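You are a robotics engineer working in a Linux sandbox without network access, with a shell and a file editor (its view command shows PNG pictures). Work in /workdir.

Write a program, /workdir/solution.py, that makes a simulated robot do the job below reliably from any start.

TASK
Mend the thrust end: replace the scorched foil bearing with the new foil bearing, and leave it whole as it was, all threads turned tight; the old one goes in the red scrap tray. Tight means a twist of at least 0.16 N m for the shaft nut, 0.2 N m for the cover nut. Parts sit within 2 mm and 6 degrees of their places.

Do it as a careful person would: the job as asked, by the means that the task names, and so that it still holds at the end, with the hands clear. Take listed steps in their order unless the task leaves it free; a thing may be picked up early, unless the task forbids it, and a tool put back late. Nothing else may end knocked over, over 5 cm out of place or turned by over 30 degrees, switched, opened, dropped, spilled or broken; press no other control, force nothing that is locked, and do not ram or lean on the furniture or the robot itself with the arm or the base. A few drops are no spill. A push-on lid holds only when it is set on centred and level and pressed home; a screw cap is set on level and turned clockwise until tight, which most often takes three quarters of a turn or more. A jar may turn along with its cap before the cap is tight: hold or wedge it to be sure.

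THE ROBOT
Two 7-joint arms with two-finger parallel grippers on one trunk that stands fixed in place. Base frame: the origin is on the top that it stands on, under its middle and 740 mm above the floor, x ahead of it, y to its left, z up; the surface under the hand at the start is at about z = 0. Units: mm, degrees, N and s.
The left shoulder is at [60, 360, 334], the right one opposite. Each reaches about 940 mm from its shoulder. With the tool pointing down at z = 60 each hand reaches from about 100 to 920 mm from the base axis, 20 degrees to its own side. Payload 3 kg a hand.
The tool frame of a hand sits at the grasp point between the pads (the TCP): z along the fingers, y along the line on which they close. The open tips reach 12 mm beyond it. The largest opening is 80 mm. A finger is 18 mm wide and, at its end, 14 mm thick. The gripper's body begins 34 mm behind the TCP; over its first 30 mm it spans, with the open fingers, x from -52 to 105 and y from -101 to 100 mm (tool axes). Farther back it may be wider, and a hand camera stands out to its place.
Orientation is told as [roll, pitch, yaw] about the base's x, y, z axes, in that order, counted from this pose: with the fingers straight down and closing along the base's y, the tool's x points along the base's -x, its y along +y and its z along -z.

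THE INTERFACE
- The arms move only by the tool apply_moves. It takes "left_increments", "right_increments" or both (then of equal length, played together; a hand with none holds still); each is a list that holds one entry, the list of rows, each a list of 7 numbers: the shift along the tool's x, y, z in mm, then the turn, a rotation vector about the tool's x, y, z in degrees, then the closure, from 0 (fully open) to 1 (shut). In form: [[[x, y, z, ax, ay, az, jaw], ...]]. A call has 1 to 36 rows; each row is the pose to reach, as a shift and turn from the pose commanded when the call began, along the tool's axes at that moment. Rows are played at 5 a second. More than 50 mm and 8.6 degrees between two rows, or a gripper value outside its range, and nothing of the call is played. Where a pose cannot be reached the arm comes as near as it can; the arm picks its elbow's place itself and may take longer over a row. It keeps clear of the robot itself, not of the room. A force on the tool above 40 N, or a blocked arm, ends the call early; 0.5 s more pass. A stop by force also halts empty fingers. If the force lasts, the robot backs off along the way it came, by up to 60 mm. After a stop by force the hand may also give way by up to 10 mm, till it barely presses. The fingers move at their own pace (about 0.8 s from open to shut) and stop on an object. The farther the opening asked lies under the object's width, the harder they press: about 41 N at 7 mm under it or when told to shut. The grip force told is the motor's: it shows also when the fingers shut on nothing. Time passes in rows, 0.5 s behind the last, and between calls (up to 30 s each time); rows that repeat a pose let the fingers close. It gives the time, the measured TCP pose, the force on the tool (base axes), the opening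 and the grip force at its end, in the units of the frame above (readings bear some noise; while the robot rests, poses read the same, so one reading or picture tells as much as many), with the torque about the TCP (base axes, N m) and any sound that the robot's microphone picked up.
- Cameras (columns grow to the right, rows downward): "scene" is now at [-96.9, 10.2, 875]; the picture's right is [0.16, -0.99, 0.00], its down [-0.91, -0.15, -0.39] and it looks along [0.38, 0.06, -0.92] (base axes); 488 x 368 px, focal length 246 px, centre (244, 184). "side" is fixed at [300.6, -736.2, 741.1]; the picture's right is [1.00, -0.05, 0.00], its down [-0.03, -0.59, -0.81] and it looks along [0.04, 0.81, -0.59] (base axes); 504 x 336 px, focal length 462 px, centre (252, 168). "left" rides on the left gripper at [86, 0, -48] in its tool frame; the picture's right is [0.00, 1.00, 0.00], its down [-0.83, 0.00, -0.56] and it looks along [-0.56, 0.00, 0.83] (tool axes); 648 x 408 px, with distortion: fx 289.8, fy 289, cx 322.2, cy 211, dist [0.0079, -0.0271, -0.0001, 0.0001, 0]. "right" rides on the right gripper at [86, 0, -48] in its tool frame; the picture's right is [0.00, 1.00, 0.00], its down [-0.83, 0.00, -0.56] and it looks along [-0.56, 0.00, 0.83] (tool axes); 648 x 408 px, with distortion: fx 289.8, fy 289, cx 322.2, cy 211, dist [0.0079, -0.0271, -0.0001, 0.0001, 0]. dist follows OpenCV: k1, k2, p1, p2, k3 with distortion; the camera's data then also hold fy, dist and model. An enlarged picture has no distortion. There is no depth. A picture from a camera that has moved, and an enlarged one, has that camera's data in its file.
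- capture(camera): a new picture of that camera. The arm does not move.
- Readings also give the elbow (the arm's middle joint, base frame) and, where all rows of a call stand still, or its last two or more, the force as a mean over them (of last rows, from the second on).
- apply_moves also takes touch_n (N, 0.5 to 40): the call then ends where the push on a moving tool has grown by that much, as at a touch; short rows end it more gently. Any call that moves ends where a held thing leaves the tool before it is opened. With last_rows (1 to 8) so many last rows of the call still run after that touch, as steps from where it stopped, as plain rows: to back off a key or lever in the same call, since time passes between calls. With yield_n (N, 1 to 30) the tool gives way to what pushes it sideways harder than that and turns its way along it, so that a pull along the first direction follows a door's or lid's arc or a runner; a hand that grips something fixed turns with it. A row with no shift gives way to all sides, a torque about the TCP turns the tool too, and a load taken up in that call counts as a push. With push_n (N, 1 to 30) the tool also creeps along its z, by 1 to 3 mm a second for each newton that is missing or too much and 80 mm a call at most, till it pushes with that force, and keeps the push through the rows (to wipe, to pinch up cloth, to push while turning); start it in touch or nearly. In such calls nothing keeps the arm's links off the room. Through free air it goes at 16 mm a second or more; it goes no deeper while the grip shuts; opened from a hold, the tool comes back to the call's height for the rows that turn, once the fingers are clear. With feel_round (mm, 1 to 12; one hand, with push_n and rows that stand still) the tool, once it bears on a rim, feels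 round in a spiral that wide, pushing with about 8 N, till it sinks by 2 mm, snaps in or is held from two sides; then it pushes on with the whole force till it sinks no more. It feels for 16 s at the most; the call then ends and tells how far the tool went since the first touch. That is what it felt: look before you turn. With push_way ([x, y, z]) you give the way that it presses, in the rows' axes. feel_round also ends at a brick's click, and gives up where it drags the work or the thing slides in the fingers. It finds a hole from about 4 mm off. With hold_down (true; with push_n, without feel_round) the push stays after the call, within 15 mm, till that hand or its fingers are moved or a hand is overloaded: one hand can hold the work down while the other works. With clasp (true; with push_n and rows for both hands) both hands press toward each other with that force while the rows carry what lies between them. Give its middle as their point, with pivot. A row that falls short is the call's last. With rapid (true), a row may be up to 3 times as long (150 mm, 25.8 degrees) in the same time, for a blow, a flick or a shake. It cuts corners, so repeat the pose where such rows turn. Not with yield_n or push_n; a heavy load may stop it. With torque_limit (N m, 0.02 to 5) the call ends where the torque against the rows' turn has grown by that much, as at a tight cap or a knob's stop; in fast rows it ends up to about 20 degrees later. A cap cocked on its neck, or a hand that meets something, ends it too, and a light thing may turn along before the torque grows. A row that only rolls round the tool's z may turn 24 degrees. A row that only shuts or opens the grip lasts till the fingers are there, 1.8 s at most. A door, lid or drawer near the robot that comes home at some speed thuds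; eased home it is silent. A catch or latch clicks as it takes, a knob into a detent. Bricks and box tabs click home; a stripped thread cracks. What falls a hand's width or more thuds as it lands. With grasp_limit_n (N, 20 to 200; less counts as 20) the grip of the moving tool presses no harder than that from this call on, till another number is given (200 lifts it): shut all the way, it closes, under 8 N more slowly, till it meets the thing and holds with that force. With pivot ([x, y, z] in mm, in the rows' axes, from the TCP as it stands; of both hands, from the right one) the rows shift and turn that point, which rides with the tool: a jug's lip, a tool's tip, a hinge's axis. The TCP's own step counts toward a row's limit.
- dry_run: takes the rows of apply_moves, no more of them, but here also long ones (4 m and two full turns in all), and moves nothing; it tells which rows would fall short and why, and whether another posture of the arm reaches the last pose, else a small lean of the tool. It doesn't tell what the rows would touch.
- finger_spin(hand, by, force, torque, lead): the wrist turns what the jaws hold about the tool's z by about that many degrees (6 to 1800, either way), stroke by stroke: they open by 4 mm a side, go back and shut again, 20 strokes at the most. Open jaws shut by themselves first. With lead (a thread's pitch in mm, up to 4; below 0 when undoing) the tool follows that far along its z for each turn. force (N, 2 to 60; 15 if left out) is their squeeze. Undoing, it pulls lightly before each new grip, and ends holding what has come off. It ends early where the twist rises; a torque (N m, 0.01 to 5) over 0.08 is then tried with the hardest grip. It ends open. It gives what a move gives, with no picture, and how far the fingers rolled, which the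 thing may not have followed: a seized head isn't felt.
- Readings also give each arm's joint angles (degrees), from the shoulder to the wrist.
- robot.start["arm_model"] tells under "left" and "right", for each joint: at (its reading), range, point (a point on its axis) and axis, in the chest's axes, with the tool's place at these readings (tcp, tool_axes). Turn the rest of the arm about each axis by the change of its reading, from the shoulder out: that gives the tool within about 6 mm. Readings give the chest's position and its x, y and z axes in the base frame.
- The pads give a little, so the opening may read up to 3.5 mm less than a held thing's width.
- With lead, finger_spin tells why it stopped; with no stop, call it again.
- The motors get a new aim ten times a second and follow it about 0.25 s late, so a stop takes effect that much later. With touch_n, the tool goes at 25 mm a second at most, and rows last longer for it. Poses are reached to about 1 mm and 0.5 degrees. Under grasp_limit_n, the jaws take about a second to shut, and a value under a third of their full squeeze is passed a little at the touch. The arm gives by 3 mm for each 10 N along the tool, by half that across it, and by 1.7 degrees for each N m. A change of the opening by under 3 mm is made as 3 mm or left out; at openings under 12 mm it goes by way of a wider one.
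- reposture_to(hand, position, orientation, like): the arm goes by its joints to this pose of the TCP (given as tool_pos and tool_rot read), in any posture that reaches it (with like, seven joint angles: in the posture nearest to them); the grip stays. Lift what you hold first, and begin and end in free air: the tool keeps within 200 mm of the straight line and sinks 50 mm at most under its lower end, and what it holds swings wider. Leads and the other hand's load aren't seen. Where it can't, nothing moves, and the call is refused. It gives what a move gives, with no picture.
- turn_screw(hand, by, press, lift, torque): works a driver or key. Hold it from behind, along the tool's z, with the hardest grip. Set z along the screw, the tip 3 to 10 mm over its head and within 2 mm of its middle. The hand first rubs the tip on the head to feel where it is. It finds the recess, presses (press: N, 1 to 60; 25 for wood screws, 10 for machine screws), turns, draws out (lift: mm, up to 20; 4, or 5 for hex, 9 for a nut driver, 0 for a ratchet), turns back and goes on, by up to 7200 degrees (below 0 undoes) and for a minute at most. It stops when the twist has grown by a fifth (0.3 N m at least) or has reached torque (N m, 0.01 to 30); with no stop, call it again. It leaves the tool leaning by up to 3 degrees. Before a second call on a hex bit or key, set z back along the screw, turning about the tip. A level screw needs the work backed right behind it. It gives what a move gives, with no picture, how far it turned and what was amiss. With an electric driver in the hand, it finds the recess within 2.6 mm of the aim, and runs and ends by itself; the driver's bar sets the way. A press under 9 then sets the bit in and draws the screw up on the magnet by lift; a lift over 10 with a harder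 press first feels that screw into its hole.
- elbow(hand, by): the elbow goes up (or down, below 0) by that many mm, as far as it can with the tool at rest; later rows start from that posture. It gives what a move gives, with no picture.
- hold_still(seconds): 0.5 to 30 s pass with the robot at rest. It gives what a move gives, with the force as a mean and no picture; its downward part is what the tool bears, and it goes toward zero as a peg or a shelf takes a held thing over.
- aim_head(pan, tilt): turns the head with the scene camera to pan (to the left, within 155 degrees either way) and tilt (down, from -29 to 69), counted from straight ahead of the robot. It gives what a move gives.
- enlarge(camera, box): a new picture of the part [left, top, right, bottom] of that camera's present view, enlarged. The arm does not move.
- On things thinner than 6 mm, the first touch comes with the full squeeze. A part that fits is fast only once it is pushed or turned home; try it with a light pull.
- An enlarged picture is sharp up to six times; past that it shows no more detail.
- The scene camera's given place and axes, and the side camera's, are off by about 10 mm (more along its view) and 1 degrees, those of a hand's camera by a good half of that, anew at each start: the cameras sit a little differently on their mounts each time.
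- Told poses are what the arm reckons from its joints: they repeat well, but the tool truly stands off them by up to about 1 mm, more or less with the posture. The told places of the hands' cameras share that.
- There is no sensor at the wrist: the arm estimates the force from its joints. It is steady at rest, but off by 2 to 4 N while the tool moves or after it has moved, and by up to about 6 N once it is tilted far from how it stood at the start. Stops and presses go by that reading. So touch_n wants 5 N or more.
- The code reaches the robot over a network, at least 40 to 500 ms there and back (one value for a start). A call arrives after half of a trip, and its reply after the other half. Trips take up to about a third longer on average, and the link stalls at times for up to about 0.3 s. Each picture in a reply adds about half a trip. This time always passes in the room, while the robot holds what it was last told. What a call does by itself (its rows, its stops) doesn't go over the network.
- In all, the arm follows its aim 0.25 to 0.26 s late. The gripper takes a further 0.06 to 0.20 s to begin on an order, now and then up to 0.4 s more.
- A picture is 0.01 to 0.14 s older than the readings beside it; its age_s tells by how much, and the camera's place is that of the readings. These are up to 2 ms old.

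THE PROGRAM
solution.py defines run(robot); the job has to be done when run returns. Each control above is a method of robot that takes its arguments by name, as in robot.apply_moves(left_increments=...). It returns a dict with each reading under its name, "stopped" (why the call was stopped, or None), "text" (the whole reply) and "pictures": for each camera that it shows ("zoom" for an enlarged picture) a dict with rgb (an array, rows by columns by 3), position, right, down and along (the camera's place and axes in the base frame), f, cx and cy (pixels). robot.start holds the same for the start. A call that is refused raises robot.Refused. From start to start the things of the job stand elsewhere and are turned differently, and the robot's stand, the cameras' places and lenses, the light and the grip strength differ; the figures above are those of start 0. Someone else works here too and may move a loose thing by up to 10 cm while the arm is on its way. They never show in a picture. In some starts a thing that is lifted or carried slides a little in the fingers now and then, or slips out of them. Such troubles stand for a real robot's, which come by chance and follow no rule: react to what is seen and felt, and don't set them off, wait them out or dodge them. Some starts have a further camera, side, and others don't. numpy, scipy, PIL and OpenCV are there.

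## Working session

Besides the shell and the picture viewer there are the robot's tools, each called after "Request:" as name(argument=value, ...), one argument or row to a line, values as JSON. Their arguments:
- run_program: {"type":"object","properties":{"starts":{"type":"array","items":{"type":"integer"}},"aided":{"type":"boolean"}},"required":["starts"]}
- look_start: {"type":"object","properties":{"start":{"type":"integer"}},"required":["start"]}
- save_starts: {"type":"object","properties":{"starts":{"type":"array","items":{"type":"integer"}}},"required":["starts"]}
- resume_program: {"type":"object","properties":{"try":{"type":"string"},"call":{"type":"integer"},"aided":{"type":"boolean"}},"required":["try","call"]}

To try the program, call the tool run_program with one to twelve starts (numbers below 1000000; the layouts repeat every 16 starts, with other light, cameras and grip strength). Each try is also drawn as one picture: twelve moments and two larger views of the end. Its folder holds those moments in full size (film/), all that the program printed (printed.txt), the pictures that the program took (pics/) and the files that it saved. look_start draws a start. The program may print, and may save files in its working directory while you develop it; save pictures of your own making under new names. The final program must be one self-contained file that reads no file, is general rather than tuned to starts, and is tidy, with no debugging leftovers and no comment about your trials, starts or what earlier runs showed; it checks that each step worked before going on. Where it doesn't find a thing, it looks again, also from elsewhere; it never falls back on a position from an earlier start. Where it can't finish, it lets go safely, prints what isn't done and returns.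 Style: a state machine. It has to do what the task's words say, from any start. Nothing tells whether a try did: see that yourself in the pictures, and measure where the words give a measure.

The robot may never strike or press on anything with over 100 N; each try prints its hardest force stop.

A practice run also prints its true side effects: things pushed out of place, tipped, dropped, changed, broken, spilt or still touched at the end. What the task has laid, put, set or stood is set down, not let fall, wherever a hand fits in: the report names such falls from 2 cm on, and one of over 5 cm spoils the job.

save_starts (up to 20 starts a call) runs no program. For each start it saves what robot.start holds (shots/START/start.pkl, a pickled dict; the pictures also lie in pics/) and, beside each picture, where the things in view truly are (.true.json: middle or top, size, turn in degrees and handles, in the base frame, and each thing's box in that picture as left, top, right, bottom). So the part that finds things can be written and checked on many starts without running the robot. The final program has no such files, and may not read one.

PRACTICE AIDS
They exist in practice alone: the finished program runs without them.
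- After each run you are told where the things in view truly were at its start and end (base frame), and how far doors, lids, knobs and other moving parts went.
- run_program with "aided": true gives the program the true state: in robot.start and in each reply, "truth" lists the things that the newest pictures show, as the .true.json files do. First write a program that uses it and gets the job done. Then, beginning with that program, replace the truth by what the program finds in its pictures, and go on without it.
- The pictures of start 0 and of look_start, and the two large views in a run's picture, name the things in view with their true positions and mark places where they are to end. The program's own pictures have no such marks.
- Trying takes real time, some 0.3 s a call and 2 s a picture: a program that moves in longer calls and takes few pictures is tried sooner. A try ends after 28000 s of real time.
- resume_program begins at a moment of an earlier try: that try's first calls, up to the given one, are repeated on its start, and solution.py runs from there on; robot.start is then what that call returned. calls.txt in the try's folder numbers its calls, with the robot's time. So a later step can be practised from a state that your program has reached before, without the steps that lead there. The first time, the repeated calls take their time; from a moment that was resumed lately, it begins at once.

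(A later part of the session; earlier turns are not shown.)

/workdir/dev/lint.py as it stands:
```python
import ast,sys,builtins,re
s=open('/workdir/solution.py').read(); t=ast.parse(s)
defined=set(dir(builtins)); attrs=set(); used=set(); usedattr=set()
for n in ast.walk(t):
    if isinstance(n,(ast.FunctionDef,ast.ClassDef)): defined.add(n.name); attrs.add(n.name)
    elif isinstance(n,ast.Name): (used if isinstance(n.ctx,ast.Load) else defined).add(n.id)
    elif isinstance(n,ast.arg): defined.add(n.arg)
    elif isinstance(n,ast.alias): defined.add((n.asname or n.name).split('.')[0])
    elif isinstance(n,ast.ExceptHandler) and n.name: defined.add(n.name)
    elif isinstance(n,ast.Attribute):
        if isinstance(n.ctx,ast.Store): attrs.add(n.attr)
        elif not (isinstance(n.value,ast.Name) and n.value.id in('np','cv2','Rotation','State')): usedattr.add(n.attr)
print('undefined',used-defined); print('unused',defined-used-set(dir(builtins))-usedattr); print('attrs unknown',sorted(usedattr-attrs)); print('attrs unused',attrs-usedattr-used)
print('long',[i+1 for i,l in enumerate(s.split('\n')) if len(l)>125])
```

```bash
cd /workdir; cat dev/src/10_view.py; cat dev/src/20_shapes.py; cat dev/drop.py dev/tail.py dev/build.sh
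```

```text
# ------------------------------------------------------------------ pictures

class View:
    """A picture and its camera. `mount` corrects the told camera pose (mm and degrees, camera axes)."""

    def __init__(self, picture, mount=NO_MOUNT, pose=None, opening=0.0):
        self.picture, self.pose, self.opening = picture, pose, opening
        self.tool = None if pose is None else Frame(pose[:3], tool_axes(pose))
        self.rgb = picture["rgb"]
        told = Rotation.from_matrix(np.column_stack([picture[k] for k in ("right", "down", "along")]))
        self.camera = Frame(picture["position"], told.as_matrix()) @ Frame(mount[:3], turn(mount[3:]))
        self.focal = np.array([picture["f"], picture.get("fy", picture["f"])])
        self.centre = np.array([picture["cx"], picture["cy"]]) - 0.5
        self.k1, self.k2 = picture.get("dist", (0.0, 0.0))[:2]
        self.size = np.array(self.rgb.shape[1::-1])
        self._edges = {}

    def remounted(self, mount):
        return View(self.picture, mount, self.pose, self.opening)

    def project(self, points):
        local = self.camera.inward(points)
        flat = local[..., :2] / np.maximum(local[..., 2:], 1e-3)
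        r2 = np.minimum(flat[..., :1] ** 2 + flat[..., 1:] ** 2, 2.0)
        return flat * (1 + r2 * (self.k1 + r2 * self.k2)) * self.focal + self.centre

    def shows(self, points, border=3):
        pixels = self.project(points)
        return ((pixels >= border) & (pixels <= self.size - 1 - border)).all(-1)

    def pixel_size(self, point):
        return max(self.camera.inward(point)[2], 1.0) / self.focal[0]

    def sample(self, image, points):
        """Values of an image of this view's size at a two-way array of points; zero outside it."""
        pixels = np.clip(self.project(points), -9, 9999).astype(np.float32)
        return cv2.remap(image, pixels[..., 0], pixels[..., 1], cv2.INTER_LINEAR)

    def covered(self, clouds):
        """Mask of the pixels that lie within the outline of any of these point clouds."""
        mask = np.zeros(self.rgb.shape[:2], np.float32)
        for cloud in clouds:
            if self.shows(cloud).any():
                cv2.fillConvexPoly(mask, cv2.convexHull(self.project(cloud).astype(np.int32)), 1.0)
        return mask

    def fingers(self):
        """Point clouds round the two fingers."""
        return [self.tool.outward(lattice([-11, 11], side * (self.opening / 2 + np.array([0, 24])), [-25, -5, 13]))
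                for side in (-1, 1)]

    def tones(self, blur):
        return cv2.GaussianBlur(np.log(self.rgb.astype(np.float32) + 12), (0, 0), blur)

    def edges(self, blur):
        """Structure tensor (xx, xy, yy) of the colour gradient, scaled to the height of a step."""
        if blur not in self._edges:
            gx, gy = (cv2.Sobel(self.tones(blur), cv2.CV_32F, d, 1 - d, scale=0.31 * blur) for d in (1, 0))
            self._edges[blur] = np.dstack([(a * b).mean(-1) for a, b in ((gx, gx), (gx, gy), (gy, gy))])
        return self._edges[blur]

    def changes(self, earlier):
        """How surely each pixel differs from an earlier view from the same pose; what may be shade counts less."""
        lens = np.array([[self.focal[0], 0, self.centre[0]], [0, self.focal[1], self.centre[1]], [0, 0, 1]])
        warp = lens @ self.camera.axes.T @ earlier.camera.axes @ np.linalg.inv(lens)
        now = self.tones(1.0)
        then = cv2.warpPerspective(earlier.tones(1.0), warp, tuple(self.size), borderMode=cv2.BORDER_REPLICATE)
        then += np.median(now - then, (0, 1))
        excess = np.maximum(now - cv2.dilate(then, disc(1)), cv2.erode(then, disc(1)) - now).max(-1)
        shade = ((now - then).max(-1) < 0) & ((now - then).min(-1) > -0.7) & (np.ptp(now - then, axis=-1) < 0.15)
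        return np.clip((excess - 0.1) / 0.15, 0, 1) * np.where(shade, 0.4, 1).astype(np.float32)

    def colours(self):
        """Masks of the colours that matter, judged against the brown top in the same wide picture."""
        tones = self.tones(0.7)
        warm, pink, light = tones[..., 0] - tones[..., 2], tones[..., 0] - tones[..., 1], tones.mean(-1)
        brown = (warm > 0.25) & (pink > 0.3 * warm) & (pink < 0.75 * warm)
        if brown.mean() > 0.02:
            warm, pink, light = (c - np.median(c[brown]) for c in (warm, pink, light))
        else:
            warm, pink, light = warm - 0.5, pink - 0.24, light - np.median(light)
        rose = pink - 0.48 * warm
        tensor = self.edges(1.5)
        smooth = tensor[..., 0] + tensor[..., 2] < 0.15 ** 2
        masks = {
            "top": smooth & (abs(warm) < 0.25) & (abs(rose) < 0.07) & (light > -0.7),
            "red": (rose > 0.14) & (warm > 0.1),
            "green": (rose < -0.13) & (warm < -0.25),
            "blue": warm < -0.9,
            "dark": (warm < -0.15) & (warm > -0.95) & (light < -0.25),
            "pale": (abs(warm + 0.5) < 0.3) & (abs(rose) < 0.11) & (light > 0),
        }
        return {name: mask.astype(np.float32) for name, mask in masks.items()}


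# ------------------------------------------------------------------ shapes, and fitting them to pictures

def arc(radius, z, x=0.0, y=0.0, start=0.0, end=360.0):
    count = max(int((end - start) / 360 * (28 + 2.5 * radius)), 3)
    return radius * direction(np.linspace(start, end, count)) + [x, y, z]


def rounded(corners, z):
    """Closed outline around a ring of (x, y, radius) circles, in steps of about 2 mm."""
    rim = np.vstack([arc(r, z, x, y) for x, y, r in corners])
    rim = rim[cv2.convexHull(rim[:, :2].astype(np.float32), returnPoints=False)[:, 0]]
    rim = np.vstack([rim, rim[:1]])
    along = np.r_[0, np.cumsum(np.linalg.norm(np.diff(rim, axis=0), axis=1))]
    steps = np.linspace(0, along[-1], int(along[-1] / 2))
    return np.column_stack([np.interp(steps, along, c) for c in rim.T])


def rims(profile):
    return [arc(r, z) for r, z in profile]


class Shape:
    """A turned body, given by its (radius, height) profile and the lines that show on it.

    tipping: the tilt from which it still falls back upright; tilts: how else it may come to rest;
    paint: (colour, inner radius, outer radius, height) of the rings by which it is spotted.
    """
    CELL = 0.1
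    is_round = True

    def __init__(self, profile, lines, tipping, tilts, paint=()):
        self.profile, self.tipping, self.tilts, self.paint = np.array(profile, float), tipping, (0, *tilts), paint
        self.points = np.vstack([(line[1:] + line[:-1]) / 2 for line in lines])
        self.tangents = np.vstack([np.diff(line, axis=0) for line in lines])
        self.radius, self.height = gap(self.points, (0, 0)).max(), self.points[:, 2].max()
        self.middle = self.height / 2 * UP
        section = np.zeros((int(self.height / self.CELL) + 9, int(self.radius / self.CELL) + 9), np.uint8)
        cv2.fillPoly(section, [np.round(self.profile / self.CELL).astype(np.int32) + [0, 4]], 1)
        self.section = cv2.erode(section, disc(2)) > 0
        grid = lattice(*[np.arange(-self.radius, self.radius, 4)] * 2, np.arange(1, self.height, 4))
        self.solid = np.vstack([self.points[::2], grid[self.contains(grid)]])

    def grown(self, scale):
        return (self.points - self.middle) * scale + self.middle

    def unrest(self, tilts):
        """The cost of letting go at these tilts: best nearly upright, else near a low tilt at which it rests."""
        tumbled = 40 + (self.tilts[1:] + 2 * abs(tilts[..., None] - self.tilts[1:])).min(-1)
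        return np.where(tilts < self.tipping, 30 * tilts / self.tipping, tumbled)

    def postures(self, place, tilts):
        """The frames in which the shape may lie on a place, at each of these tilts."""
        frames = []
        for tilt in tilts:
            level = tilt in (0, 180)
            yaws = [0] if level and self.is_round else range(0, 180 if level else 360, 20)
            for yaw, roll in lattice(yaws, [0] if level or self.is_round else [-20, 0, 20]):
                axes = turn(yaw * UP) @ turn([tilt, 0, 0]) @ turn(roll * UP)
                frames.append(Frame(place - axes @ self.middle * [1, 1, 0] - (self.points @ axes[2]).min() * UP, axes))
        return frames

    def contains(self, points):
        row = np.clip(points[..., 2] / self.CELL + 4.5, 0, self.section.shape[0] - 1).astype(int)
        column = np.minimum(gap(points, (0, 0)) / self.CELL + 0.5, self.section.shape[1] - 1).astype(int)
        return self.section[row, column]

    def outline(self, frame, view):
        """The edge points that the view shows apart from each other, and their normals in the picture."""
        eye = frame.inward(view.camera.place)
        points, tangents = [self.points], [self.tangents]
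        for (r, z0), (r1, z1) in zip(self.profile[:-1], self.profile[1:]):
            if r == r1 and z0 - z1 > 3 and gap(eye, (0, 0)) > 1.5 * r:
                heights = np.arange(z1 + 0.5, z0, max(1.0, (z0 - z1) / 16))[:, None] * UP
                for side in (-1, 1):
                    points.append(r * direction(heading(eye) + side * np.degrees(np.arccos(r / gap(eye, (0, 0))))) + heights)
                    tangents.append(np.tile(UP, (len(heights), 1)))
        points, tangents = np.vstack(points), np.vstack(tangents)
        sight = (eye - points) / np.linalg.norm(eye - points, axis=1, keepdims=True)
        rays = points[:, None] + sight[:, None] * np.geomspace(0.5, 70, 60)[:, None]
        seen = ~self.contains(rays).any(1) & view.shows(frame.outward(points))
        if view.tool is not None:
            x, y, z = np.moveaxis(view.tool.inward(frame.outward(rays)), -1, 0)
            seen &= ~((abs(x) < 9.5) & (abs(y) > view.opening / 2 - 0.3) & (z < 12.5)
                      & (abs(y) < view.opening / 2 + 15)).any(1)
        points, tangents = frame.outward(points[seen]), tangents[seen] @ frame.axes.T
        cells = np.round(view.project(points) * view.pixel_size(frame.place) / 0.7) @ [1, 4096]
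        apart = np.sort(np.unique(cells, return_index=True)[1])
        points, tangents = points[apart], tangents[apart]
        along = view.project(points + 0.02 * tangents) - view.project(points)
        along /= np.linalg.norm(along, axis=1, keepdims=True) + 1e-12
        return points, np.column_stack([-along[:, 1], along[:, 0]])


FAIR_MATCH, GOOD_MATCH, SURE_MATCH = 0.2, 0.3, 0.38
PROPPED_HANDICAP = 0.04     # by how much a free fit has to beat one of a thing at rest on the level
STUD_OFFSET = 53.0
STUD_TOP, SHAFT_TOP, HOUSING_TOP, HOUSING_RADIUS, BORE_RADIUS = 146.2, 116.8, 70.0, 66.0, 22.0
PLATE_HALF, PLATE_TOP, FLANGE_TOP, FIXTURE_TOP = 85.0, 8.0, 128.0, 152.0


def thumb_nut(bore):
    profile = [(bore + 1, 0), (bore, 1), (bore, 14), (bore + 1, 15),
               (12, 15), (13, 14), (13, 6), (12, 5), (8, 5), (8, 1), (7, 0)]
    return Shape(profile, rims(profile), 32, (50, 90, 180))


def foil_bearing(marks):
    profile = [(7.6, 0), (7.6, 30), (25, 30), (25, 16), (17.5, 16), (17.5, 0)]
    return Shape(profile, rims(profile) + [arc(r, 30) for r in marks], 35, (65, 90, 180), [("green", 12, 23, 30)])


def thrust_runner():
    profile = [(8.3, 0), (7.3, 1), (7.3, 19), (8.3, 20), (11, 20), (12, 19), (12, 6), (26, 6), (27, 5), (27, 1), (26, 0)]
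    return Shape(profile, rims(profile), 67, (135, 180))


class Cover(Shape):
    """A cup, mouth down, under a flange with two ears and a knob."""
    is_round = False

    def __init__(self):
        knob, mouth = [(11.5, 80), (12.9, 78.5), (12.9, 58)], [(33.5, 0), (29.7, 0)]
        flange = [line for z in (52, 58) for line in (
            rounded([(-STUD_OFFSET, 0, 13), (0, 0, 35), (STUD_OFFSET, 0, 13)], z),
            arc(3.5, z, -STUD_OFFSET), arc(3.5, z, STUD_OFFSET))]
        super().__init__([(0, 80), *knob, (33.5, 58), (33.5, 52), *mouth, (29.7, 52), (0, 52)],
                         rims(knob + mouth) + flange, 28, (88, 135, 180), [("dark", 0, 10, 80), ("blue", 22, 32, 58)])

    def contains(self, points):
        x, y, z = np.moveaxis(abs(points - 55 * UP), -1, 0)
        along = np.clip(x - 0.456 * y, 0, STUD_OFFSET)
        in_flange = (z < 2.8) & (np.hypot(x - along, y) < 34.7 - 22 * along / STUD_OFFSET)
        return super().contains(points) | in_flange & (np.hypot(x - STUD_OFFSET, y) > 3.8)


COVER, RUNNER, COVER_NUT, SHAFT_NUT = Cover(), thrust_runner(), thumb_nut(3.3), thumb_nut(4.3)
OLD_BEARING, NEW_BEARING = foil_bearing((10.9, 14.8, 18.1, 21.1, 24.0)), foil_bearing((10.9, 24.0))


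def match(view, points, normals, pivot, moves, blur):
    """How well the outline lies on edges after each of the moves (shift and small turn about pivot)."""
    if len(points) < 20:
        return np.zeros(len(moves))
    turns = Rotation.from_rotvec(moves[:, 3:], degrees=True).as_matrix()
    moved = (points - pivot) @ turns.transpose(0, 2, 1) + (pivot + moves[:, :3])[:, None]
    xx, xy, yy = np.moveaxis(view.sample(view.edges(blur), moved), -1, 0)
    nx, ny = normals.T.astype(np.float32)
    across = np.maximum(xx * nx * nx + 2 * xy * nx * ny + yy * ny * ny, 0)
    strength = np.sqrt(across) - np.sqrt(np.maximum(xx + yy - across, 0))
    return np.sqrt(np.clip(strength, 0, 0.8)).mean(1)


def fit(views, shape, guesses, span, axes=np.eye(3)):
    """Best frame of the shape near any of the guesses, and how well it matches (0 to 0.9).

    span: how far to search along and about `axes`, in mm and degrees (10 at most); zero holds that freedom.
    """
    span = np.array(span, float)
    per_mm = np.r_[1, 1, 1, [np.degrees(1 / shape.radius)] * 3]
    random = np.random.default_rng(0)

    def rank(frame, outlines, moves, width, stride):
        """The best frame and its match, and the moves in order of merit, with edges blurred to `width` mm."""
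        pivot = frame.outward(shape.height * UP)
        in_base = np.hstack([moves[:, :3] @ axes.T, moves[:, 3:] @ axes.T])
        scores = np.zeros(len(moves))
        for view, (points, normals) in zip(views, outlines):
            blur = float(np.clip(1.4 ** np.round(np.log(width / view.pixel_size(pivot)) / np.log(1.4)), 1, 8))
            for k in range(0, len(moves), 2000):
                scores[k:k + 2000] += match(view, points[::stride], normals[::stride], pivot, in_base[k:k + 2000], blur)
        order = np.argsort(-scores)
        shift, spin = in_base[order[0], :3], turn(in_base[order[0], 3:])
        best = Frame(pivot + shift + spin @ (frame.place - pivot), spin @ frame.axes)
        return best, scores[order[0]] / len(views), moves[order]

    def refine(frame):
        for width in (0.4 * step, 0.12):
            outlines = [shape.outline(frame, view) for view in views]
            mean, spread = np.zeros(6), np.diag((per_mm * 2 * width * (span > 0)) ** 2)
            for _ in range(9):
                moves = np.vstack([mean, random.multivariate_normal(mean, spread, 40 * np.count_nonzero(span) + 1)])
                best, score, moves = rank(frame, outlines, moves * (span > 0), width, 2 if width > 0.12 else 1)
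                elite = moves[:len(moves) // 6 + 1]
                spread = 0.3 * spread + 0.7 * (elite - mean).T @ (elite - mean) / len(elite)
                mean = elite.mean(0)
            frame = best
        return frame, score

    step = 0.7
    while np.prod(2 * np.floor(span / per_mm / step) + 1) > 9000 / len(guesses) ** 0.4:
        step *= 1.15
    grid = lattice(*[np.arange(-n, n + 1) for n in np.floor(span / per_mm / step)]) * per_mm * step
    rough = [rank(guess, [shape.outline(guess, view) for view in views], grid, 0.6 * step, 3)[:2] for guess in guesses]
    return best_of(refine(frame) for frame, _ in sorted(rough, key=lambda found: -found[1])[:6])


def fit_lying(views, shape, places, span):
    """Best frame of a shape that has fallen within `span` of the places (the lowest first), and its match."""
    resting = [frame for place in places for frame in shape.postures(place, shape.tilts)]
    frame, score = fit(views, shape, resting, [span, span, 0, 0, 0, 10])
    propped = [fit(views, shape, [frame], [4, 4, 3, 10, 10, 10 * (not shape.is_round)])]
    if FAIR_MATCH < propped[0][1] < SURE_MATCH + PROPPED_HANDICAP:
        place = at_height(frame.outward(shape.middle), places[0][2] + 4)
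        propped.append(fit(views, shape, shape.postures(place, range(10, 180, 20)), [12, 12, 8, 10, 10, 10]))
    return best_of([(frame, score), *((frame, rival - PROPPED_HANDICAP) for frame, rival in propped)])


def best_of(fits):
    return max(fits, key=lambda found: found[1])


def calibrate(views, anchor, features, mount):
    """The camera's mount and the frame `anchor` that best explain the views, and the mean miss in mm.

    features: (shape, frame) of the things that are fixed in the anchor's frame.
    """
    def moved(change):
        return Frame(anchor.place + [*change[:2], 0], turn(change[2] * UP) @ anchor.axes)

    def misses(values):
        frame = moved(values[6:])
        off = [(view.remounted(values[:6]).project(frame.outward(top)) - pixel) * view.pixel_size(frame.outward(top))
               for view, top, pixel in sightings]
        return np.concatenate([*off, values * np.repeat([0.02, 0.15, 0.001], 3)])

    values = np.r_[mount, 0, 0, 0]
    for span in (22, 7, 2.5):
        sightings = []
        for view in (view.remounted(values[:6]) for view in views):
            for shape, local in features:
                frame, top = moved(values[6:]) @ local, shape.height * UP
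                if view.shows(frame.outward(top), 25):
                    frame, score = fit([view], shape, [frame], [span, span, 0, 0, 0, 0])
                    if score > FAIR_MATCH:
                        sightings.append((view, local.outward(top), view.project(frame.outward(top))))
        if len(sightings) < max(4, len(views) * len(features) / 2):
            return mount, anchor, np.inf
        values = least_squares(misses, values, loss="soft_l1", f_scale=0.3).x
    return values[:6], moved(values[6:]), abs(misses(values)[:-9]).mean()




# ---- development only: drop things on purpose to practise the recovery
MOST_STEPS = 900
_plan = Job.plan
_BUDGET = Counter()
def _sabotage(job):
    arm, part, room, rng = job.arm, job.part, job.room, job.rng
    near_post = gap(arm.aim, room.fixture.place) < 80
    if part is job.old and job.tray_pose(part) is not None:
        goal = job.tray_pose(part); goal[2] += 70
    elif near_post or part is job.old:
        for place in room.free_spots(part, [arm], job.cover if part in job.nuts and job.cover.status in ON_POST else None):
            poses, _ = job.layings(part, place, [0]); goal = room.choose(arm, poses, 0, part.grip.opening, tries=5)
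            if goal is not None: break
        goal[2] += 45
    else:
        goal = room.choose(arm, job.seatings(part, job.yaws_on_post(part)), 0, part.grip.opening, FIXTURE_TOP)
        goal[2] += max(part.entry, SHAFT_TOP) - part.rest + 16
    poses = arm.path(arm.aim, room.route(arm, goal), 30, 8.2)
    k = int(rng.integers(1, len(poses))); kind = "plain"
    if part is job.old and rng.random() < 0.7: k = len(poses) - 1
    elif part.twist and rng.random() < LANE:
        E = room.easel; y = np.clip(E.inward(room.fixture.place)[1] + rng.uniform(-70, 70), -195, 195)
        ps = arm.stances(E.outward([-EASEL_HALF[0] - 15, y, 0]), [-20, -10, 0, 10, 20, 30], step=30); best = None
        for z in range(15, 120, 8):
            ps[:, 2] = z; best = room.choose(arm, ps, 0, 34, tries=6)
            if best is not None: break
        if best is not None:
            job.hover(best); arm.slide_to(best[2], 5); poses, k, kind = [best] * 4, 0, "lane"
    elif rng.random() < TILTED:
        for _ in range(12):
            p = poses[int(rng.integers(1, len(poses)))].copy()
            p[4:] = rng.uniform(25, 70) * direction(rng.uniform(0, 360))[:2]
            p[2] = room.clear_heights(arm, p[None])[0] + rng.uniform(10, 50)
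            if gap(p, room.fixture.place) > 100 and arm.reaches(room.route(arm, p)):
                job.travel(p); poses, k, kind = [p] * 4, 0, "tilted"; break
    while k > 30:
        arm.play(poses[:20]); poses, k = poses[20:], k - 20
    poses = (poses + poses[-1:] * 4)[:k + 3]
    rows = arm.rows(poses)
    for row in rows[arm.name + "_increments"][0][k:]: row[6] = max(1 - (part.grip.width + 12) / 80, 0)
    _log("DROP", part.name, kind, "at", poses[k])
    arm.read(job.robot.apply_moves(**rows)); arm.aim = arm.pose.copy()
    if kind != "plain":
        up = at_height(arm.aim, arm.aim[2] + 60); arm.opening = arm.width; arm.load = None; arm.move(up); arm.load = part
    arm.read(job.robot.apply_moves(**{arm.name + "_increments": [[[0, 0, 0, 0, 0, 0, 1]] * 2]})); arm.opening = 0
    job.resume = State.PLAN
    return State.RECOVER
def _pl(job):
    state = _plan(job)
    if state in (State.STOW, State.SEAT, State.SCRAP) and not job.part.askew and job.arm is job.right:
        key = (job.part.name, job.old.status in ON_POST)
        if key in job.drops:
            job.drops.remove(key)
            job.troubles.clear()
            return _sabotage(job)
    return state
Job.plan = _pl
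def _init(job, robot):
    job.rng = np.random.default_rng(int(abs(robot.start["right_tool_pos"][0] * 77 + robot.start["left_tool_pos"][1] * 13)) + SEED)
    keys = [(p.name, True) for p in job.strip_order[:5]] + [(p.name, False) for p in [job.old] + job.build_order]
    job.drops = [keys[k] for k in job.rng.permutation(len(keys))[:COUNT * ("truth" in robot.start)]]; _log("PLANNED", job.drops)
_HOOKS.append(_init)
SEED, TILTED, LANE, COUNT, _CAP = 3, 0.25, 0.45, 4, 2400


# ---- development only: logging
import pickle as _pickle, re as _re, time as _time, traceback as _tb
np.set_printoptions(precision=2, suppress=True, linewidth=200)
_LOG = open("log.txt", "w"); _T = {}
def _log(*a):
    print(*a, file=_LOG, flush=True)
class _Proxy:
    def __init__(s, robot):
        s._r = robot; s.start = robot.start; s.Refused = robot.Refused; s.n = 0; s.t = 0; s.job = None; s.seen = []
        for t in robot.start.get("truth", []): _log("T0", t)
    def __getattr__(s, name):
        f = getattr(s._r, name)
        def call(**k):
            s.n += 1
            try: r = f(**k)
            except s.Refused as e:
                _log(s.n, name, "REFUSED", str(e)[:200]); raise
            h = "left" if "left_increments" in k or k.get("camera") == "left" else "right"
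            opts = {a: b for a, b in k.items() if "increments" not in a}
            rows = k.get(h + "_increments", [[]])[0]
            if name == "dry_run":
                _log(s.n, "dry", h[0], len(rows), "ok" if "every row" in r["text"] else r["text"][:200].replace("\n", " "))
            elif h + "_tool_pos" in r and name in ("apply_moves", "hold_still", "reposture_to"):
                s.t = r["time_s"]
                ex = [l[:170] for l in r["text"].split("\n") if not _re.match(r"(time_s|left_|right_|chest|head pan|left joints|right joints|stops so far)", l)]
                _log(s.n, f"t={s.t}", h[0], f"n={len(rows)}", opts or "", "p", r[h + "_tool_pos"], r[h + "_tool_rot"], "F", r[h + "_contact_force"], "Tz", r[h + "_ft_torque"][2], "w", r[h + "_gripper_width"], "g", r[h + "_grip_force"], ex or "", "q", [round(v) for v in r[h + "_joint angles"]])
            else:
                _log(s.n, name, opts)
                part = s.job.part; s.seen = r.get("truth", []) + [t for t in s.seen if t["name"] not in [u["name"] for u in r.get("truth", [])]]
                for t in r.get("truth", []):
                    if t["name"] in _T and not any(k in t["name"] for k in ("nut", "bearing", "runner", "cover")) and t.get("centre") and (np.abs(np.subtract(t["centre"], _T[t["name"]]["centre"])).max() > 1.5):
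                        _log("!! MOVED", t["name"], _T[t["name"]]["centre"], t["centre"])
                    _T[t["name"]] = t
                    if part and (part.name.split()[-1] in t["name"] and part.name.split()[-2:][0] in t["name"]):
                        _log("      truth", t["name"], t.get("centre"), t.get("foot_top_z"), "yaw", t["yaw"], "tilt", t.get("tilt"))
            return r
        return call
_NAMES = {id(v): k for k, v in list(globals().items()) if isinstance(v, Shape)}
_fit = fit
def fit(views, shape, guesses, span, axes=np.eye(3)):
    t = _time.process_time(); f, sc = _fit(views, shape, guesses, span, axes)
    _log("      fit", _NAMES[id(shape)], f.place, f"yaw {f.yaw:.1f} tilt {f.tilt:.1f} score {sc:.2f} moved", (f.place - guesses[0].place) @ axes, f"g{len(guesses)} {_time.process_time() - t:.1f}s", "span", list(span))
    return f, sc
_calibrate = calibrate
def calibrate(*a):
    m, f, miss = _calibrate(*a); _log("   CAL", m, f.place, f"{f.yaw:.2f} miss {miss:.2f}"); return m, f, miss
_move = Arm.move
def _mv(s, *g):
    _move(s, *g); _log("      err", s.pose - g[-1], "aim", s.aim - g[-1])
Arm.move = _mv
_step = Job.step
def _st(s, state):
    if state is not State.PLAN: _log("==", state.name, s.part.name if s.part else "", "t", s.robot.t, "real", round(_time.time() - s.t0))
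    if s.robot.t > _CAP and state is State.PLAN:
        print("TIME CAP"); state = State.GIVE_UP
    return _step(s, state)
Job.step = _st
_print = print
def print(*a, **k):
    _print(*a, **k)
    if "file" not in k: _log("!!", *a)
_peaks = peaks
def peaks(scores, spacing, count):
    r = _peaks(scores, spacing, count); _log("      peaks", *(f"({p[0]:.0f},{p[1]:.0f})={v:.2f}" for p, v in r)); return r
def _truth(s, part, mid):
    word = {"scorched bearing": "scorched", "new bearing": "new foil"}.get(part.name, part.name.replace("right ", "").replace("left ", ""))
    ts = [t for t in s.robot.seen if word in t["name"] and (word != "cover" or "nut" not in t["name"])]
    return min(ts, key=lambda t: gap(t["centre"], mid)) if ts else None
_search = Job.search
def _se(s):
    r = _search(s); part = s.part
    mid = part.frame.outward(part.shape.middle); t = _truth(s, part, mid)
    _log(f"LIES {part.name.split()[0][:5]}({mid[0]:.0f},{mid[1]:.0f},{mid[2]:.0f})t{part.frame.tilt:.0f}" + ("P" if part.status in ON_POST else "") + ("?" if t is None else "" if np.linalg.norm(t["centre"] - mid) < 3.5 and abs(t["tilt"] - part.frame.tilt) < 8 else f"WRONG{t['centre']}t{t['tilt']}"))
    return r
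Job.search = _se
_examine = Job.examine
def _ex(s, part, place):
    _log("   examine", place); f, sc = _examine(s, part, place); mid = f.outward(part.shape.middle); t = _truth(s, part, mid)
    _log(f"   EXAM {part.name.split()[-1]} {sc:.2f}", "true" if t is not None and np.linalg.norm(t["centre"] - mid) < 5 else "false", mid, round(f.tilt)); return f, sc
Job.examine = _ex
_grasp = Job.grasp_pose
def _gp(s, part, nudge):
    t = _time.process_time(); p = _grasp(s, part, nudge); _log("   GRASP", s.arm.name, nudge, p, tuple(part.grip), f"{_time.process_time() - t:.1f}s"); return p
Job.grasp_pose = _gp
_HOOKS = []; _CAP = 2200
def run(robot):
    p = _Proxy(robot); job = p.job = Job(p); job.t0 = _time.time()
    for hook in _HOOKS: hook(job, robot)
    try: job.run()
    except Exception:
        print(_tb.format_exc()[-900:])
    _print("t", p.t, "real", round(_time.time() - job.t0), "calls", p.n)
    _pickle.dump(dict(bare=job.room.bare, unknown=job.room.unknown.astype(np.int16), mount=job.right.mount, frames={k: (f.place, f.axes) for k, f in dict(fixture=job.room.fixture, tray=job.room.tray, easel=job.room.easel).items() if f}), open("room.pkl", "wb"))
#!/bin/bash
cd /workdir
python - "$@" <<'PY'
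import glob,sys
s="\n\n\n".join(open(f).read().strip("\n") for f in sorted(glob.glob("dev/src/*.py")))+"\n"
for extra in sys.argv[1:]:
    s+=open("dev/tail.py" if extra=="dev" else extra).read()
open("solution.py","w").write(s); compile(s,"solution.py","exec"); print(len(s.split("\n")),"lines")
PY
```

```bash
cd /workdir; dev/build.sh && python3 dev/lint.py; ls runs | tail -30; cat dev/lg.sh; cat dev/pic.py; cat dev/ed.py; cat dev/drops.py
```

```text
1729 lines
undefined set()
unused {'DONE', 'SCRAP', 'MAP', 'plan', 'lift_off', 'recover', 'PLAN', 'fetch', 'RECORD', 'scrap', 'GIVE_UP', 'INSPECT', 'unscrew', 'SEAT', 'CALIBRATE', 'give_up', 'tighten', 'retire', 'UNSCREW', 'SURVEY', 'inspect', 'FETCH', 'TIGHTEN', 'SEARCH', '_', 'STOW', 'RECOVER', '__matmul__', 'LIFT_OFF', 'RETIRE', 'search'}
attrs unknown ['CELL', 'Refused', 'T', '_replace', 'all', 'any', 'append', 'apply_moves', 'argmax', 'argmin', 'as_matrix', 'as_rotvec', 'astype', 'capture', 'copy', 'cost', 'default_rng', 'dry_run', 'enlarge', 'get', 'hold_still', 'insert', 'inv', 'is_round', 'items', 'join', 'lower', 'max', 'mean', 'min', 'most_common', 'multivariate_normal', 'norm', 'pop', 'reposture_to', 'reshape', 'split', 'start', 'sum', 'tolist', 'transpose', 'values', 'x']
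attrs unused {'give_up', 'fetch', 'tighten', 'retire', '__matmul__', 'scrap', 'plan', 'lift_off', 'inspect', 'recover', 'search', 'unscrew'}
long [1331]
027_start63
028_start64
028_start65
028_start66
028_start67
028_start68
028_start69
028_start70
028_start71
028_start72
028_start73
028_start74
028_start75
029_start80
029_start82
029_start83
029_start84
029_start85
029_start86
029_start87
029_start89
029_start90
029_start91
029_start92
029_start94
030_start80
030_start82
030_start85
030_start87
030_start94
#!/bin/bash
# usage: lg.sh rundir fromcall tocall
awk -v a=$2 -v b=$3 '/^[0-9]+ /{n=$1} n>=a && n<=b' /workdir/runs/$1/log.txt | grep -v "^T0\|   err \| dry . [0-9]* ok" | sed -e "s/{'camera': 'right', 'box': .*//" -e 's/, / /g' -e 's/ span .*//' -e 's/stopped in row/row/; s/(right hand): //; s/the force on the tool changed by as much.*/TOUCH/; s/; the commanded pose.*//' -e 's/  */ /g' | cut -c1-${4:-170}
import sys,glob,re,subprocess,os
def files(run):
    d=glob.glob(f'/workdir/runs/{run}')[0]
    n=[int(l.split()[0]) for l in open(d+'/log.txt') if re.match(r'\d+ (capture|enlarge)',l)]
    f=sorted((x for x in glob.glob(d+'/pics/*.png') if not os.path.basename(x).startswith('000')),key=lambda x:int(os.path.basename(x).split('_')[0]))
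    return dict(zip(n,f))
if __name__=='__main__':
    out=[]
    for a in sys.argv[1:]:
        if '_' in a: m=files(a)
        else: out.append(m[min(k for k in m if k>=int(a))])
    if os.path.exists('/workdir/pics/a.png'): os.remove('/workdir/pics/a.png')
    subprocess.run(['python','/workdir/dev/mont.py','a.png',str(min(4 if len(out)>9 else 3,len(out))),'400' if len(out)>9 else '480',*out])
def sub(f,old,new,count=1):
    p='/workdir/dev/src/'+f; s=open(p).read(); assert s.count(old)>=1,(f,old); assert count!=1 or s.count(old)==1,('ambiguous',old); open(p,'w').write(s.replace(old,new))
def between(f,a,b,new):
    p='/workdir/dev/src/'+f; s=open(p).read(); i=s.index(a); j=s.index(b,i+1); open(p,'w').write(s[:i]+new+s[j:])
J='60_job.py';R='50_room.py';A='40_arm.py';S='20_shapes.py';B='30_bench.py';V='10_view.py'
import sys,glob,re
for d in sorted(glob.glob(f'/workdir/runs/{sys.argv[1]}_start*'),key=lambda x:int(x.split('start')[1])):
    L=open(d+'/log.txt').read().split('\n'); n=0; print('#',d.split('/')[-1]); cur=None; out=[]
    for l in L:
        m=re.match(r'(\d+) ',l)
        if m: n=int(m[1])
        if l.startswith('DROP'): out.append(f'\n [{n}] '+re.sub(r' at .*','',l[5:])+':')
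        elif l.startswith('!!'): out.append(f'\n    !{n} '+l[3:90])
        elif l.startswith('LIES') and out: out.append(' '+l[5:])
    print(''.join(out).lstrip('\n'))
```

```bash
cd /workdir; d=$(ls -d runs/029*92*); echo $d; grep -n "^==\|GRASP\|^!!\|LIES\|DROP" $d/log.txt | sed -n 1,140p | cut -c1-170
```

```text
runs/029_start92
8:== SURVEY  t 0 real 0
40:== CALIBRATE  t 35.2 real 26
124:== MAP  t 69.9 real 76
127:== UNSCREW right cover nut t 69.9 real 112
191:DROP right cover nut tilted at [304.06  87.79 152.12 187.76  -5.25 -28.82]
196:== RECOVER right cover nut t 162.1 real 196
201:== SEARCH right cover nut t 165.7 real 198
312:LIES right(396,72,8)t0
313:== UNSCREW left cover nut t 263.0 real 286
372:== STOW left cover nut t 342.8 real 362
388:== LIFT_OFF cover t 356.0 real 377
402:DROP cover plain at [285.41   4.34 237.25  89.83  -0.06   0.  ]
405:== RECOVER cover t 372.1 real 390
410:== SEARCH cover t 375.7 real 392
419:!! MOVED leaflet [527.0, -144.0, 133.0] [537.0, -147.0, 133.0]
537:LIES cover(379,-92,37)t136
538:== RECORD new bearing t 488.6 real 516
582:== UNSCREW shaft nut t 543.8 real 553
641:== STOW shaft nut t 634.1 real 643
655:== LIFT_OFF runner t 647.6 real 658
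666:== STOW runner t 660.1 real 668
680:== LIFT_OFF scorched bearing t 674.5 real 682
692:== SCRAP scorched bearing t 693.1 real 695
707:== FETCH new bearing t 708.0 real 711
709:   GRASP right 0 [307.32 138.    30.5  120.    -0.    -0.  ] (30.5, 49, 62, 0.0) 0.4s
726:== SEAT new bearing t 722.5 real 725
747:== FETCH runner t 747.2 real 751
749:   GRASP right 0 [ 350.72 -240.69   20.5   -35.      0.      0.  ] (20.5, 23.5, 40, 0.0) 0.4s
761:!! fetch (runner): it is not where it was
762:== RECOVER runner t 757.3 real 759
767:== SEARCH runner t 760.9 real 761
859:LIES runne(315,-331,10)t0
860:== FETCH runner t 848.5 real 828
862:   GRASP right 0 [ 317.17 -330.7    16.09   15.     -7.76   28.98] (8, 53, 66, 0.0) 2.3s
879:== STOW runner t 869.3 real 845
890:== SEARCH runner t 884.1 real 857
905:LIES runne(480,-509,10)t0
906:== FETCH runner t 893.9 real 865
908:   GRASP right 0 [ 480.01 -510.28   14.58   75.      9.66   -2.59] (8, 53, 66, 0.0) 2.3s
925:== STOW runner t 911.5 real 880
936:== SEARCH runner t 922.9 real 890
951:LIES runne(481,-510,10)t0
952:== FETCH runner t 930.3 real 901
954:   GRASP right 0 [ 480.73 -511.14   14.58   75.      9.66   -2.59] (8, 53, 66, 0.0) 2.4s
971:== STOW runner t 948.3 real 916
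982:== SEARCH runner t 958.4 real 925
997:LIES runne(481,-511,10)t0
998:== FETCH runner t 965.1 real 931
1000:   GRASP right 0 [ 480.68 -511.62   14.58   75.      9.66   -2.59] (8, 53, 66, 0.0) 2.2s
1017:== STOW runner t 982.8 real 944
1028:== SEARCH runner t 992.9 real 953
1043:LIES runne(481,-510,10)t0
1044:== FETCH runner t 999.7 real 960
1046:   GRASP right 0 [ 480.99 -510.68   14.58   75.      9.66   -2.59] (8, 53, 66, 0.0) 2.3s
1063:== STOW runner t 1017.6 real 977
1074:== SEARCH runner t 1027.9 real 986
1089:LIES runne(480,-510,10)t0
1090:== FETCH runner t 1034.7 real 994
1092:   GRASP right 0 [ 479.52 -510.76   14.58   40.      6.43   -7.66] (8, 53, 66, 0.0) 2.4s
1109:== STOW runner t 1053.3 real 1011
1120:== SEARCH runner t 1063.0 real 1019
1135:LIES runne(480,-511,10)t0
1136:== FETCH runner t 1070.5 real 1026
1138:   GRASP right 0 [ 479.63 -511.67   14.58   75.      9.66   -2.59] (8, 53, 66, 0.0) 2.3s
1155:== STOW runner t 1088.0 real 1042
1166:== SEARCH runner t 1099.3 real 1051
1181:LIES runne(481,-510,10)t0
1182:== FETCH runner t 1106.8 real 1060
1184:   GRASP right 0 [ 480.52 -510.86   14.58   75.      9.66   -2.59] (8, 53, 66, 0.0) 2.7s
1201:== STOW runner t 1124.7 real 1080
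1212:== SEARCH runner t 1136.1 real 1091
1227:LIES runne(481,-510,10)t0
1228:== FETCH runner t 1143.5 real 1099
1230:   GRASP right 0 [ 480.82 -511.32   14.58   75.      9.66   -2.59] (8, 53, 66, 0.0) 2.6s
1247:== STOW runner t 1161.3 real 1115
1258:== SEARCH runner t 1172.7 real 1124
1273:LIES runne(480,-510,10)t0
1274:== FETCH runner t 1180.1 real 1131
1276:   GRASP right 0 [ 480.16 -511.19   14.58   75.      9.66   -2.59] (8, 53, 66, 0.0) 2.5s
1293:== STOW runner t 1197.6 real 1146
1304:== SEARCH runner t 1207.9 real 1155
1319:LIES runne(481,-511,10)t0
1320:== FETCH runner t 1214.7 real 1163
1322:   GRASP right 0 [ 480.85 -511.69   14.58   75.      9.66   -2.59] (8, 53, 66, 0.0) 2.6s
1339:== STOW runner t 1232.7 real 1177
1350:== SEARCH runner t 1243.9 real 1186
1365:LIES runne(481,-510,10)t0
1366:== FETCH runner t 1251.4 real 1193
1368:   GRASP right 0 [ 480.78 -510.36   14.58   75.      9.66   -2.59] (8, 53, 66, 0.0) 2.5s
1385:== STOW runner t 1269.3 real 1208
1396:== SEARCH runner t 1280.4 real 1218
1411:LIES runne(481,-510,10)t0
1412:== FETCH runner t 1287.8 real 1226
1414:   GRASP right 0 [ 480.48 -511.32   14.58   75.      9.66   -2.59] (8, 53, 66, 0.0) 2.3s
1431:== STOW runner t 1305.7 real 1240
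1442:== SEARCH runner t 1315.7 real 1249
1457:LIES runne(481,-511,10)t0
1458:== FETCH runner t 1322.5 real 1256
1460:   GRASP right 0 [ 481.21 -511.59   14.58   75.      9.66   -2.59] (8, 53, 66, 0.0) 2.4s
1477:== STOW runner t 1340.4 real 1271
1488:== SEARCH runner t 1351.2 real 1280
1503:LIES runne(481,-511,10)t0
1504:== FETCH runner t 1358.6 real 1287
1506:   GRASP right 0 [ 480.66 -511.61   14.58   75.      9.66   -2.59] (8, 53, 66, 0.0) 2.5s
1523:== STOW runner t 1376.7 real 1305
1534:== SEARCH runner t 1387.1 real 1315
1549:LIES runne(480,-511,10)t0
1550:== FETCH runner t 1393.8 real 1322
1552:   GRASP right 0 [ 480.18 -512.3    14.58   75.      9.66   -2.59] (8, 53, 66, 0.0) 2.3s
1569:== STOW runner t 1411.6 real 1336
1580:== SEARCH runner t 1422.0 real 1346
1595:LIES runne(481,-511,10)t0
1596:== FETCH runner t 1428.8 real 1353
1598:   GRASP right 0 [ 481.05 -511.59   14.58   75.      9.66   -2.59] (8, 53, 66, 0.0) 2.4s
1615:== STOW runner t 1446.2 real 1368
1626:== SEARCH runner t 1457.5 real 1376
1641:LIES runne(480,-510,10)t0
1642:== FETCH runner t 1464.9 real 1383
1644:   GRASP right 0 [ 479.67 -510.61   14.58   40.      6.43   -7.66] (8, 53, 66, 0.0) 2.3s
1661:== STOW runner t 1483.3 real 1397
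1672:== SEARCH runner t 1492.9 real 1405
1687:LIES runne(481,-511,10)t0
1688:== FETCH runner t 1500.3 real 1412
1690:   GRASP right 0 [ 480.73 -511.82   14.58   75.      9.66   -2.59] (8, 53, 66, 0.0) 2.4s
1707:== STOW runner t 1518.3 real 1427
1718:== SEARCH runner t 1528.7 real 1436
1733:LIES runne(481,-511,10)t0
1734:== FETCH runner t 1535.6 real 1443
1736:   GRASP right 0 [ 480.62 -512.27   14.58   75.      9.66   -2.59] (8, 53, 66, 0.0) 2.5s
1753:== STOW runner t 1553.6 real 1461
1764:== SEARCH runner t 1564.7 real 1471
1779:LIES runne(480,-511,10)t0
1780:== FETCH runner t 1572.1 real 1478
1782:   GRASP right 0 [ 480.25 -511.42   14.58   75.      9.66   -2.59] (8, 53, 66, 0.0) 2.7s
1799:== STOW runner t 1590.6 real 1493
1810:== SEARCH runner t 1601.0 real 1502
1825:LIES runne(481,-511,10)t0
1826:== FETCH runner t 1607.8 real 1509
1828:   GRASP right 0 [ 480.77 -512.03   14.58   75.      9.66   -2.59] (8, 53, 66, 0.0) 2.6s
1845:== STOW runner t 1626.1 real 1524
```

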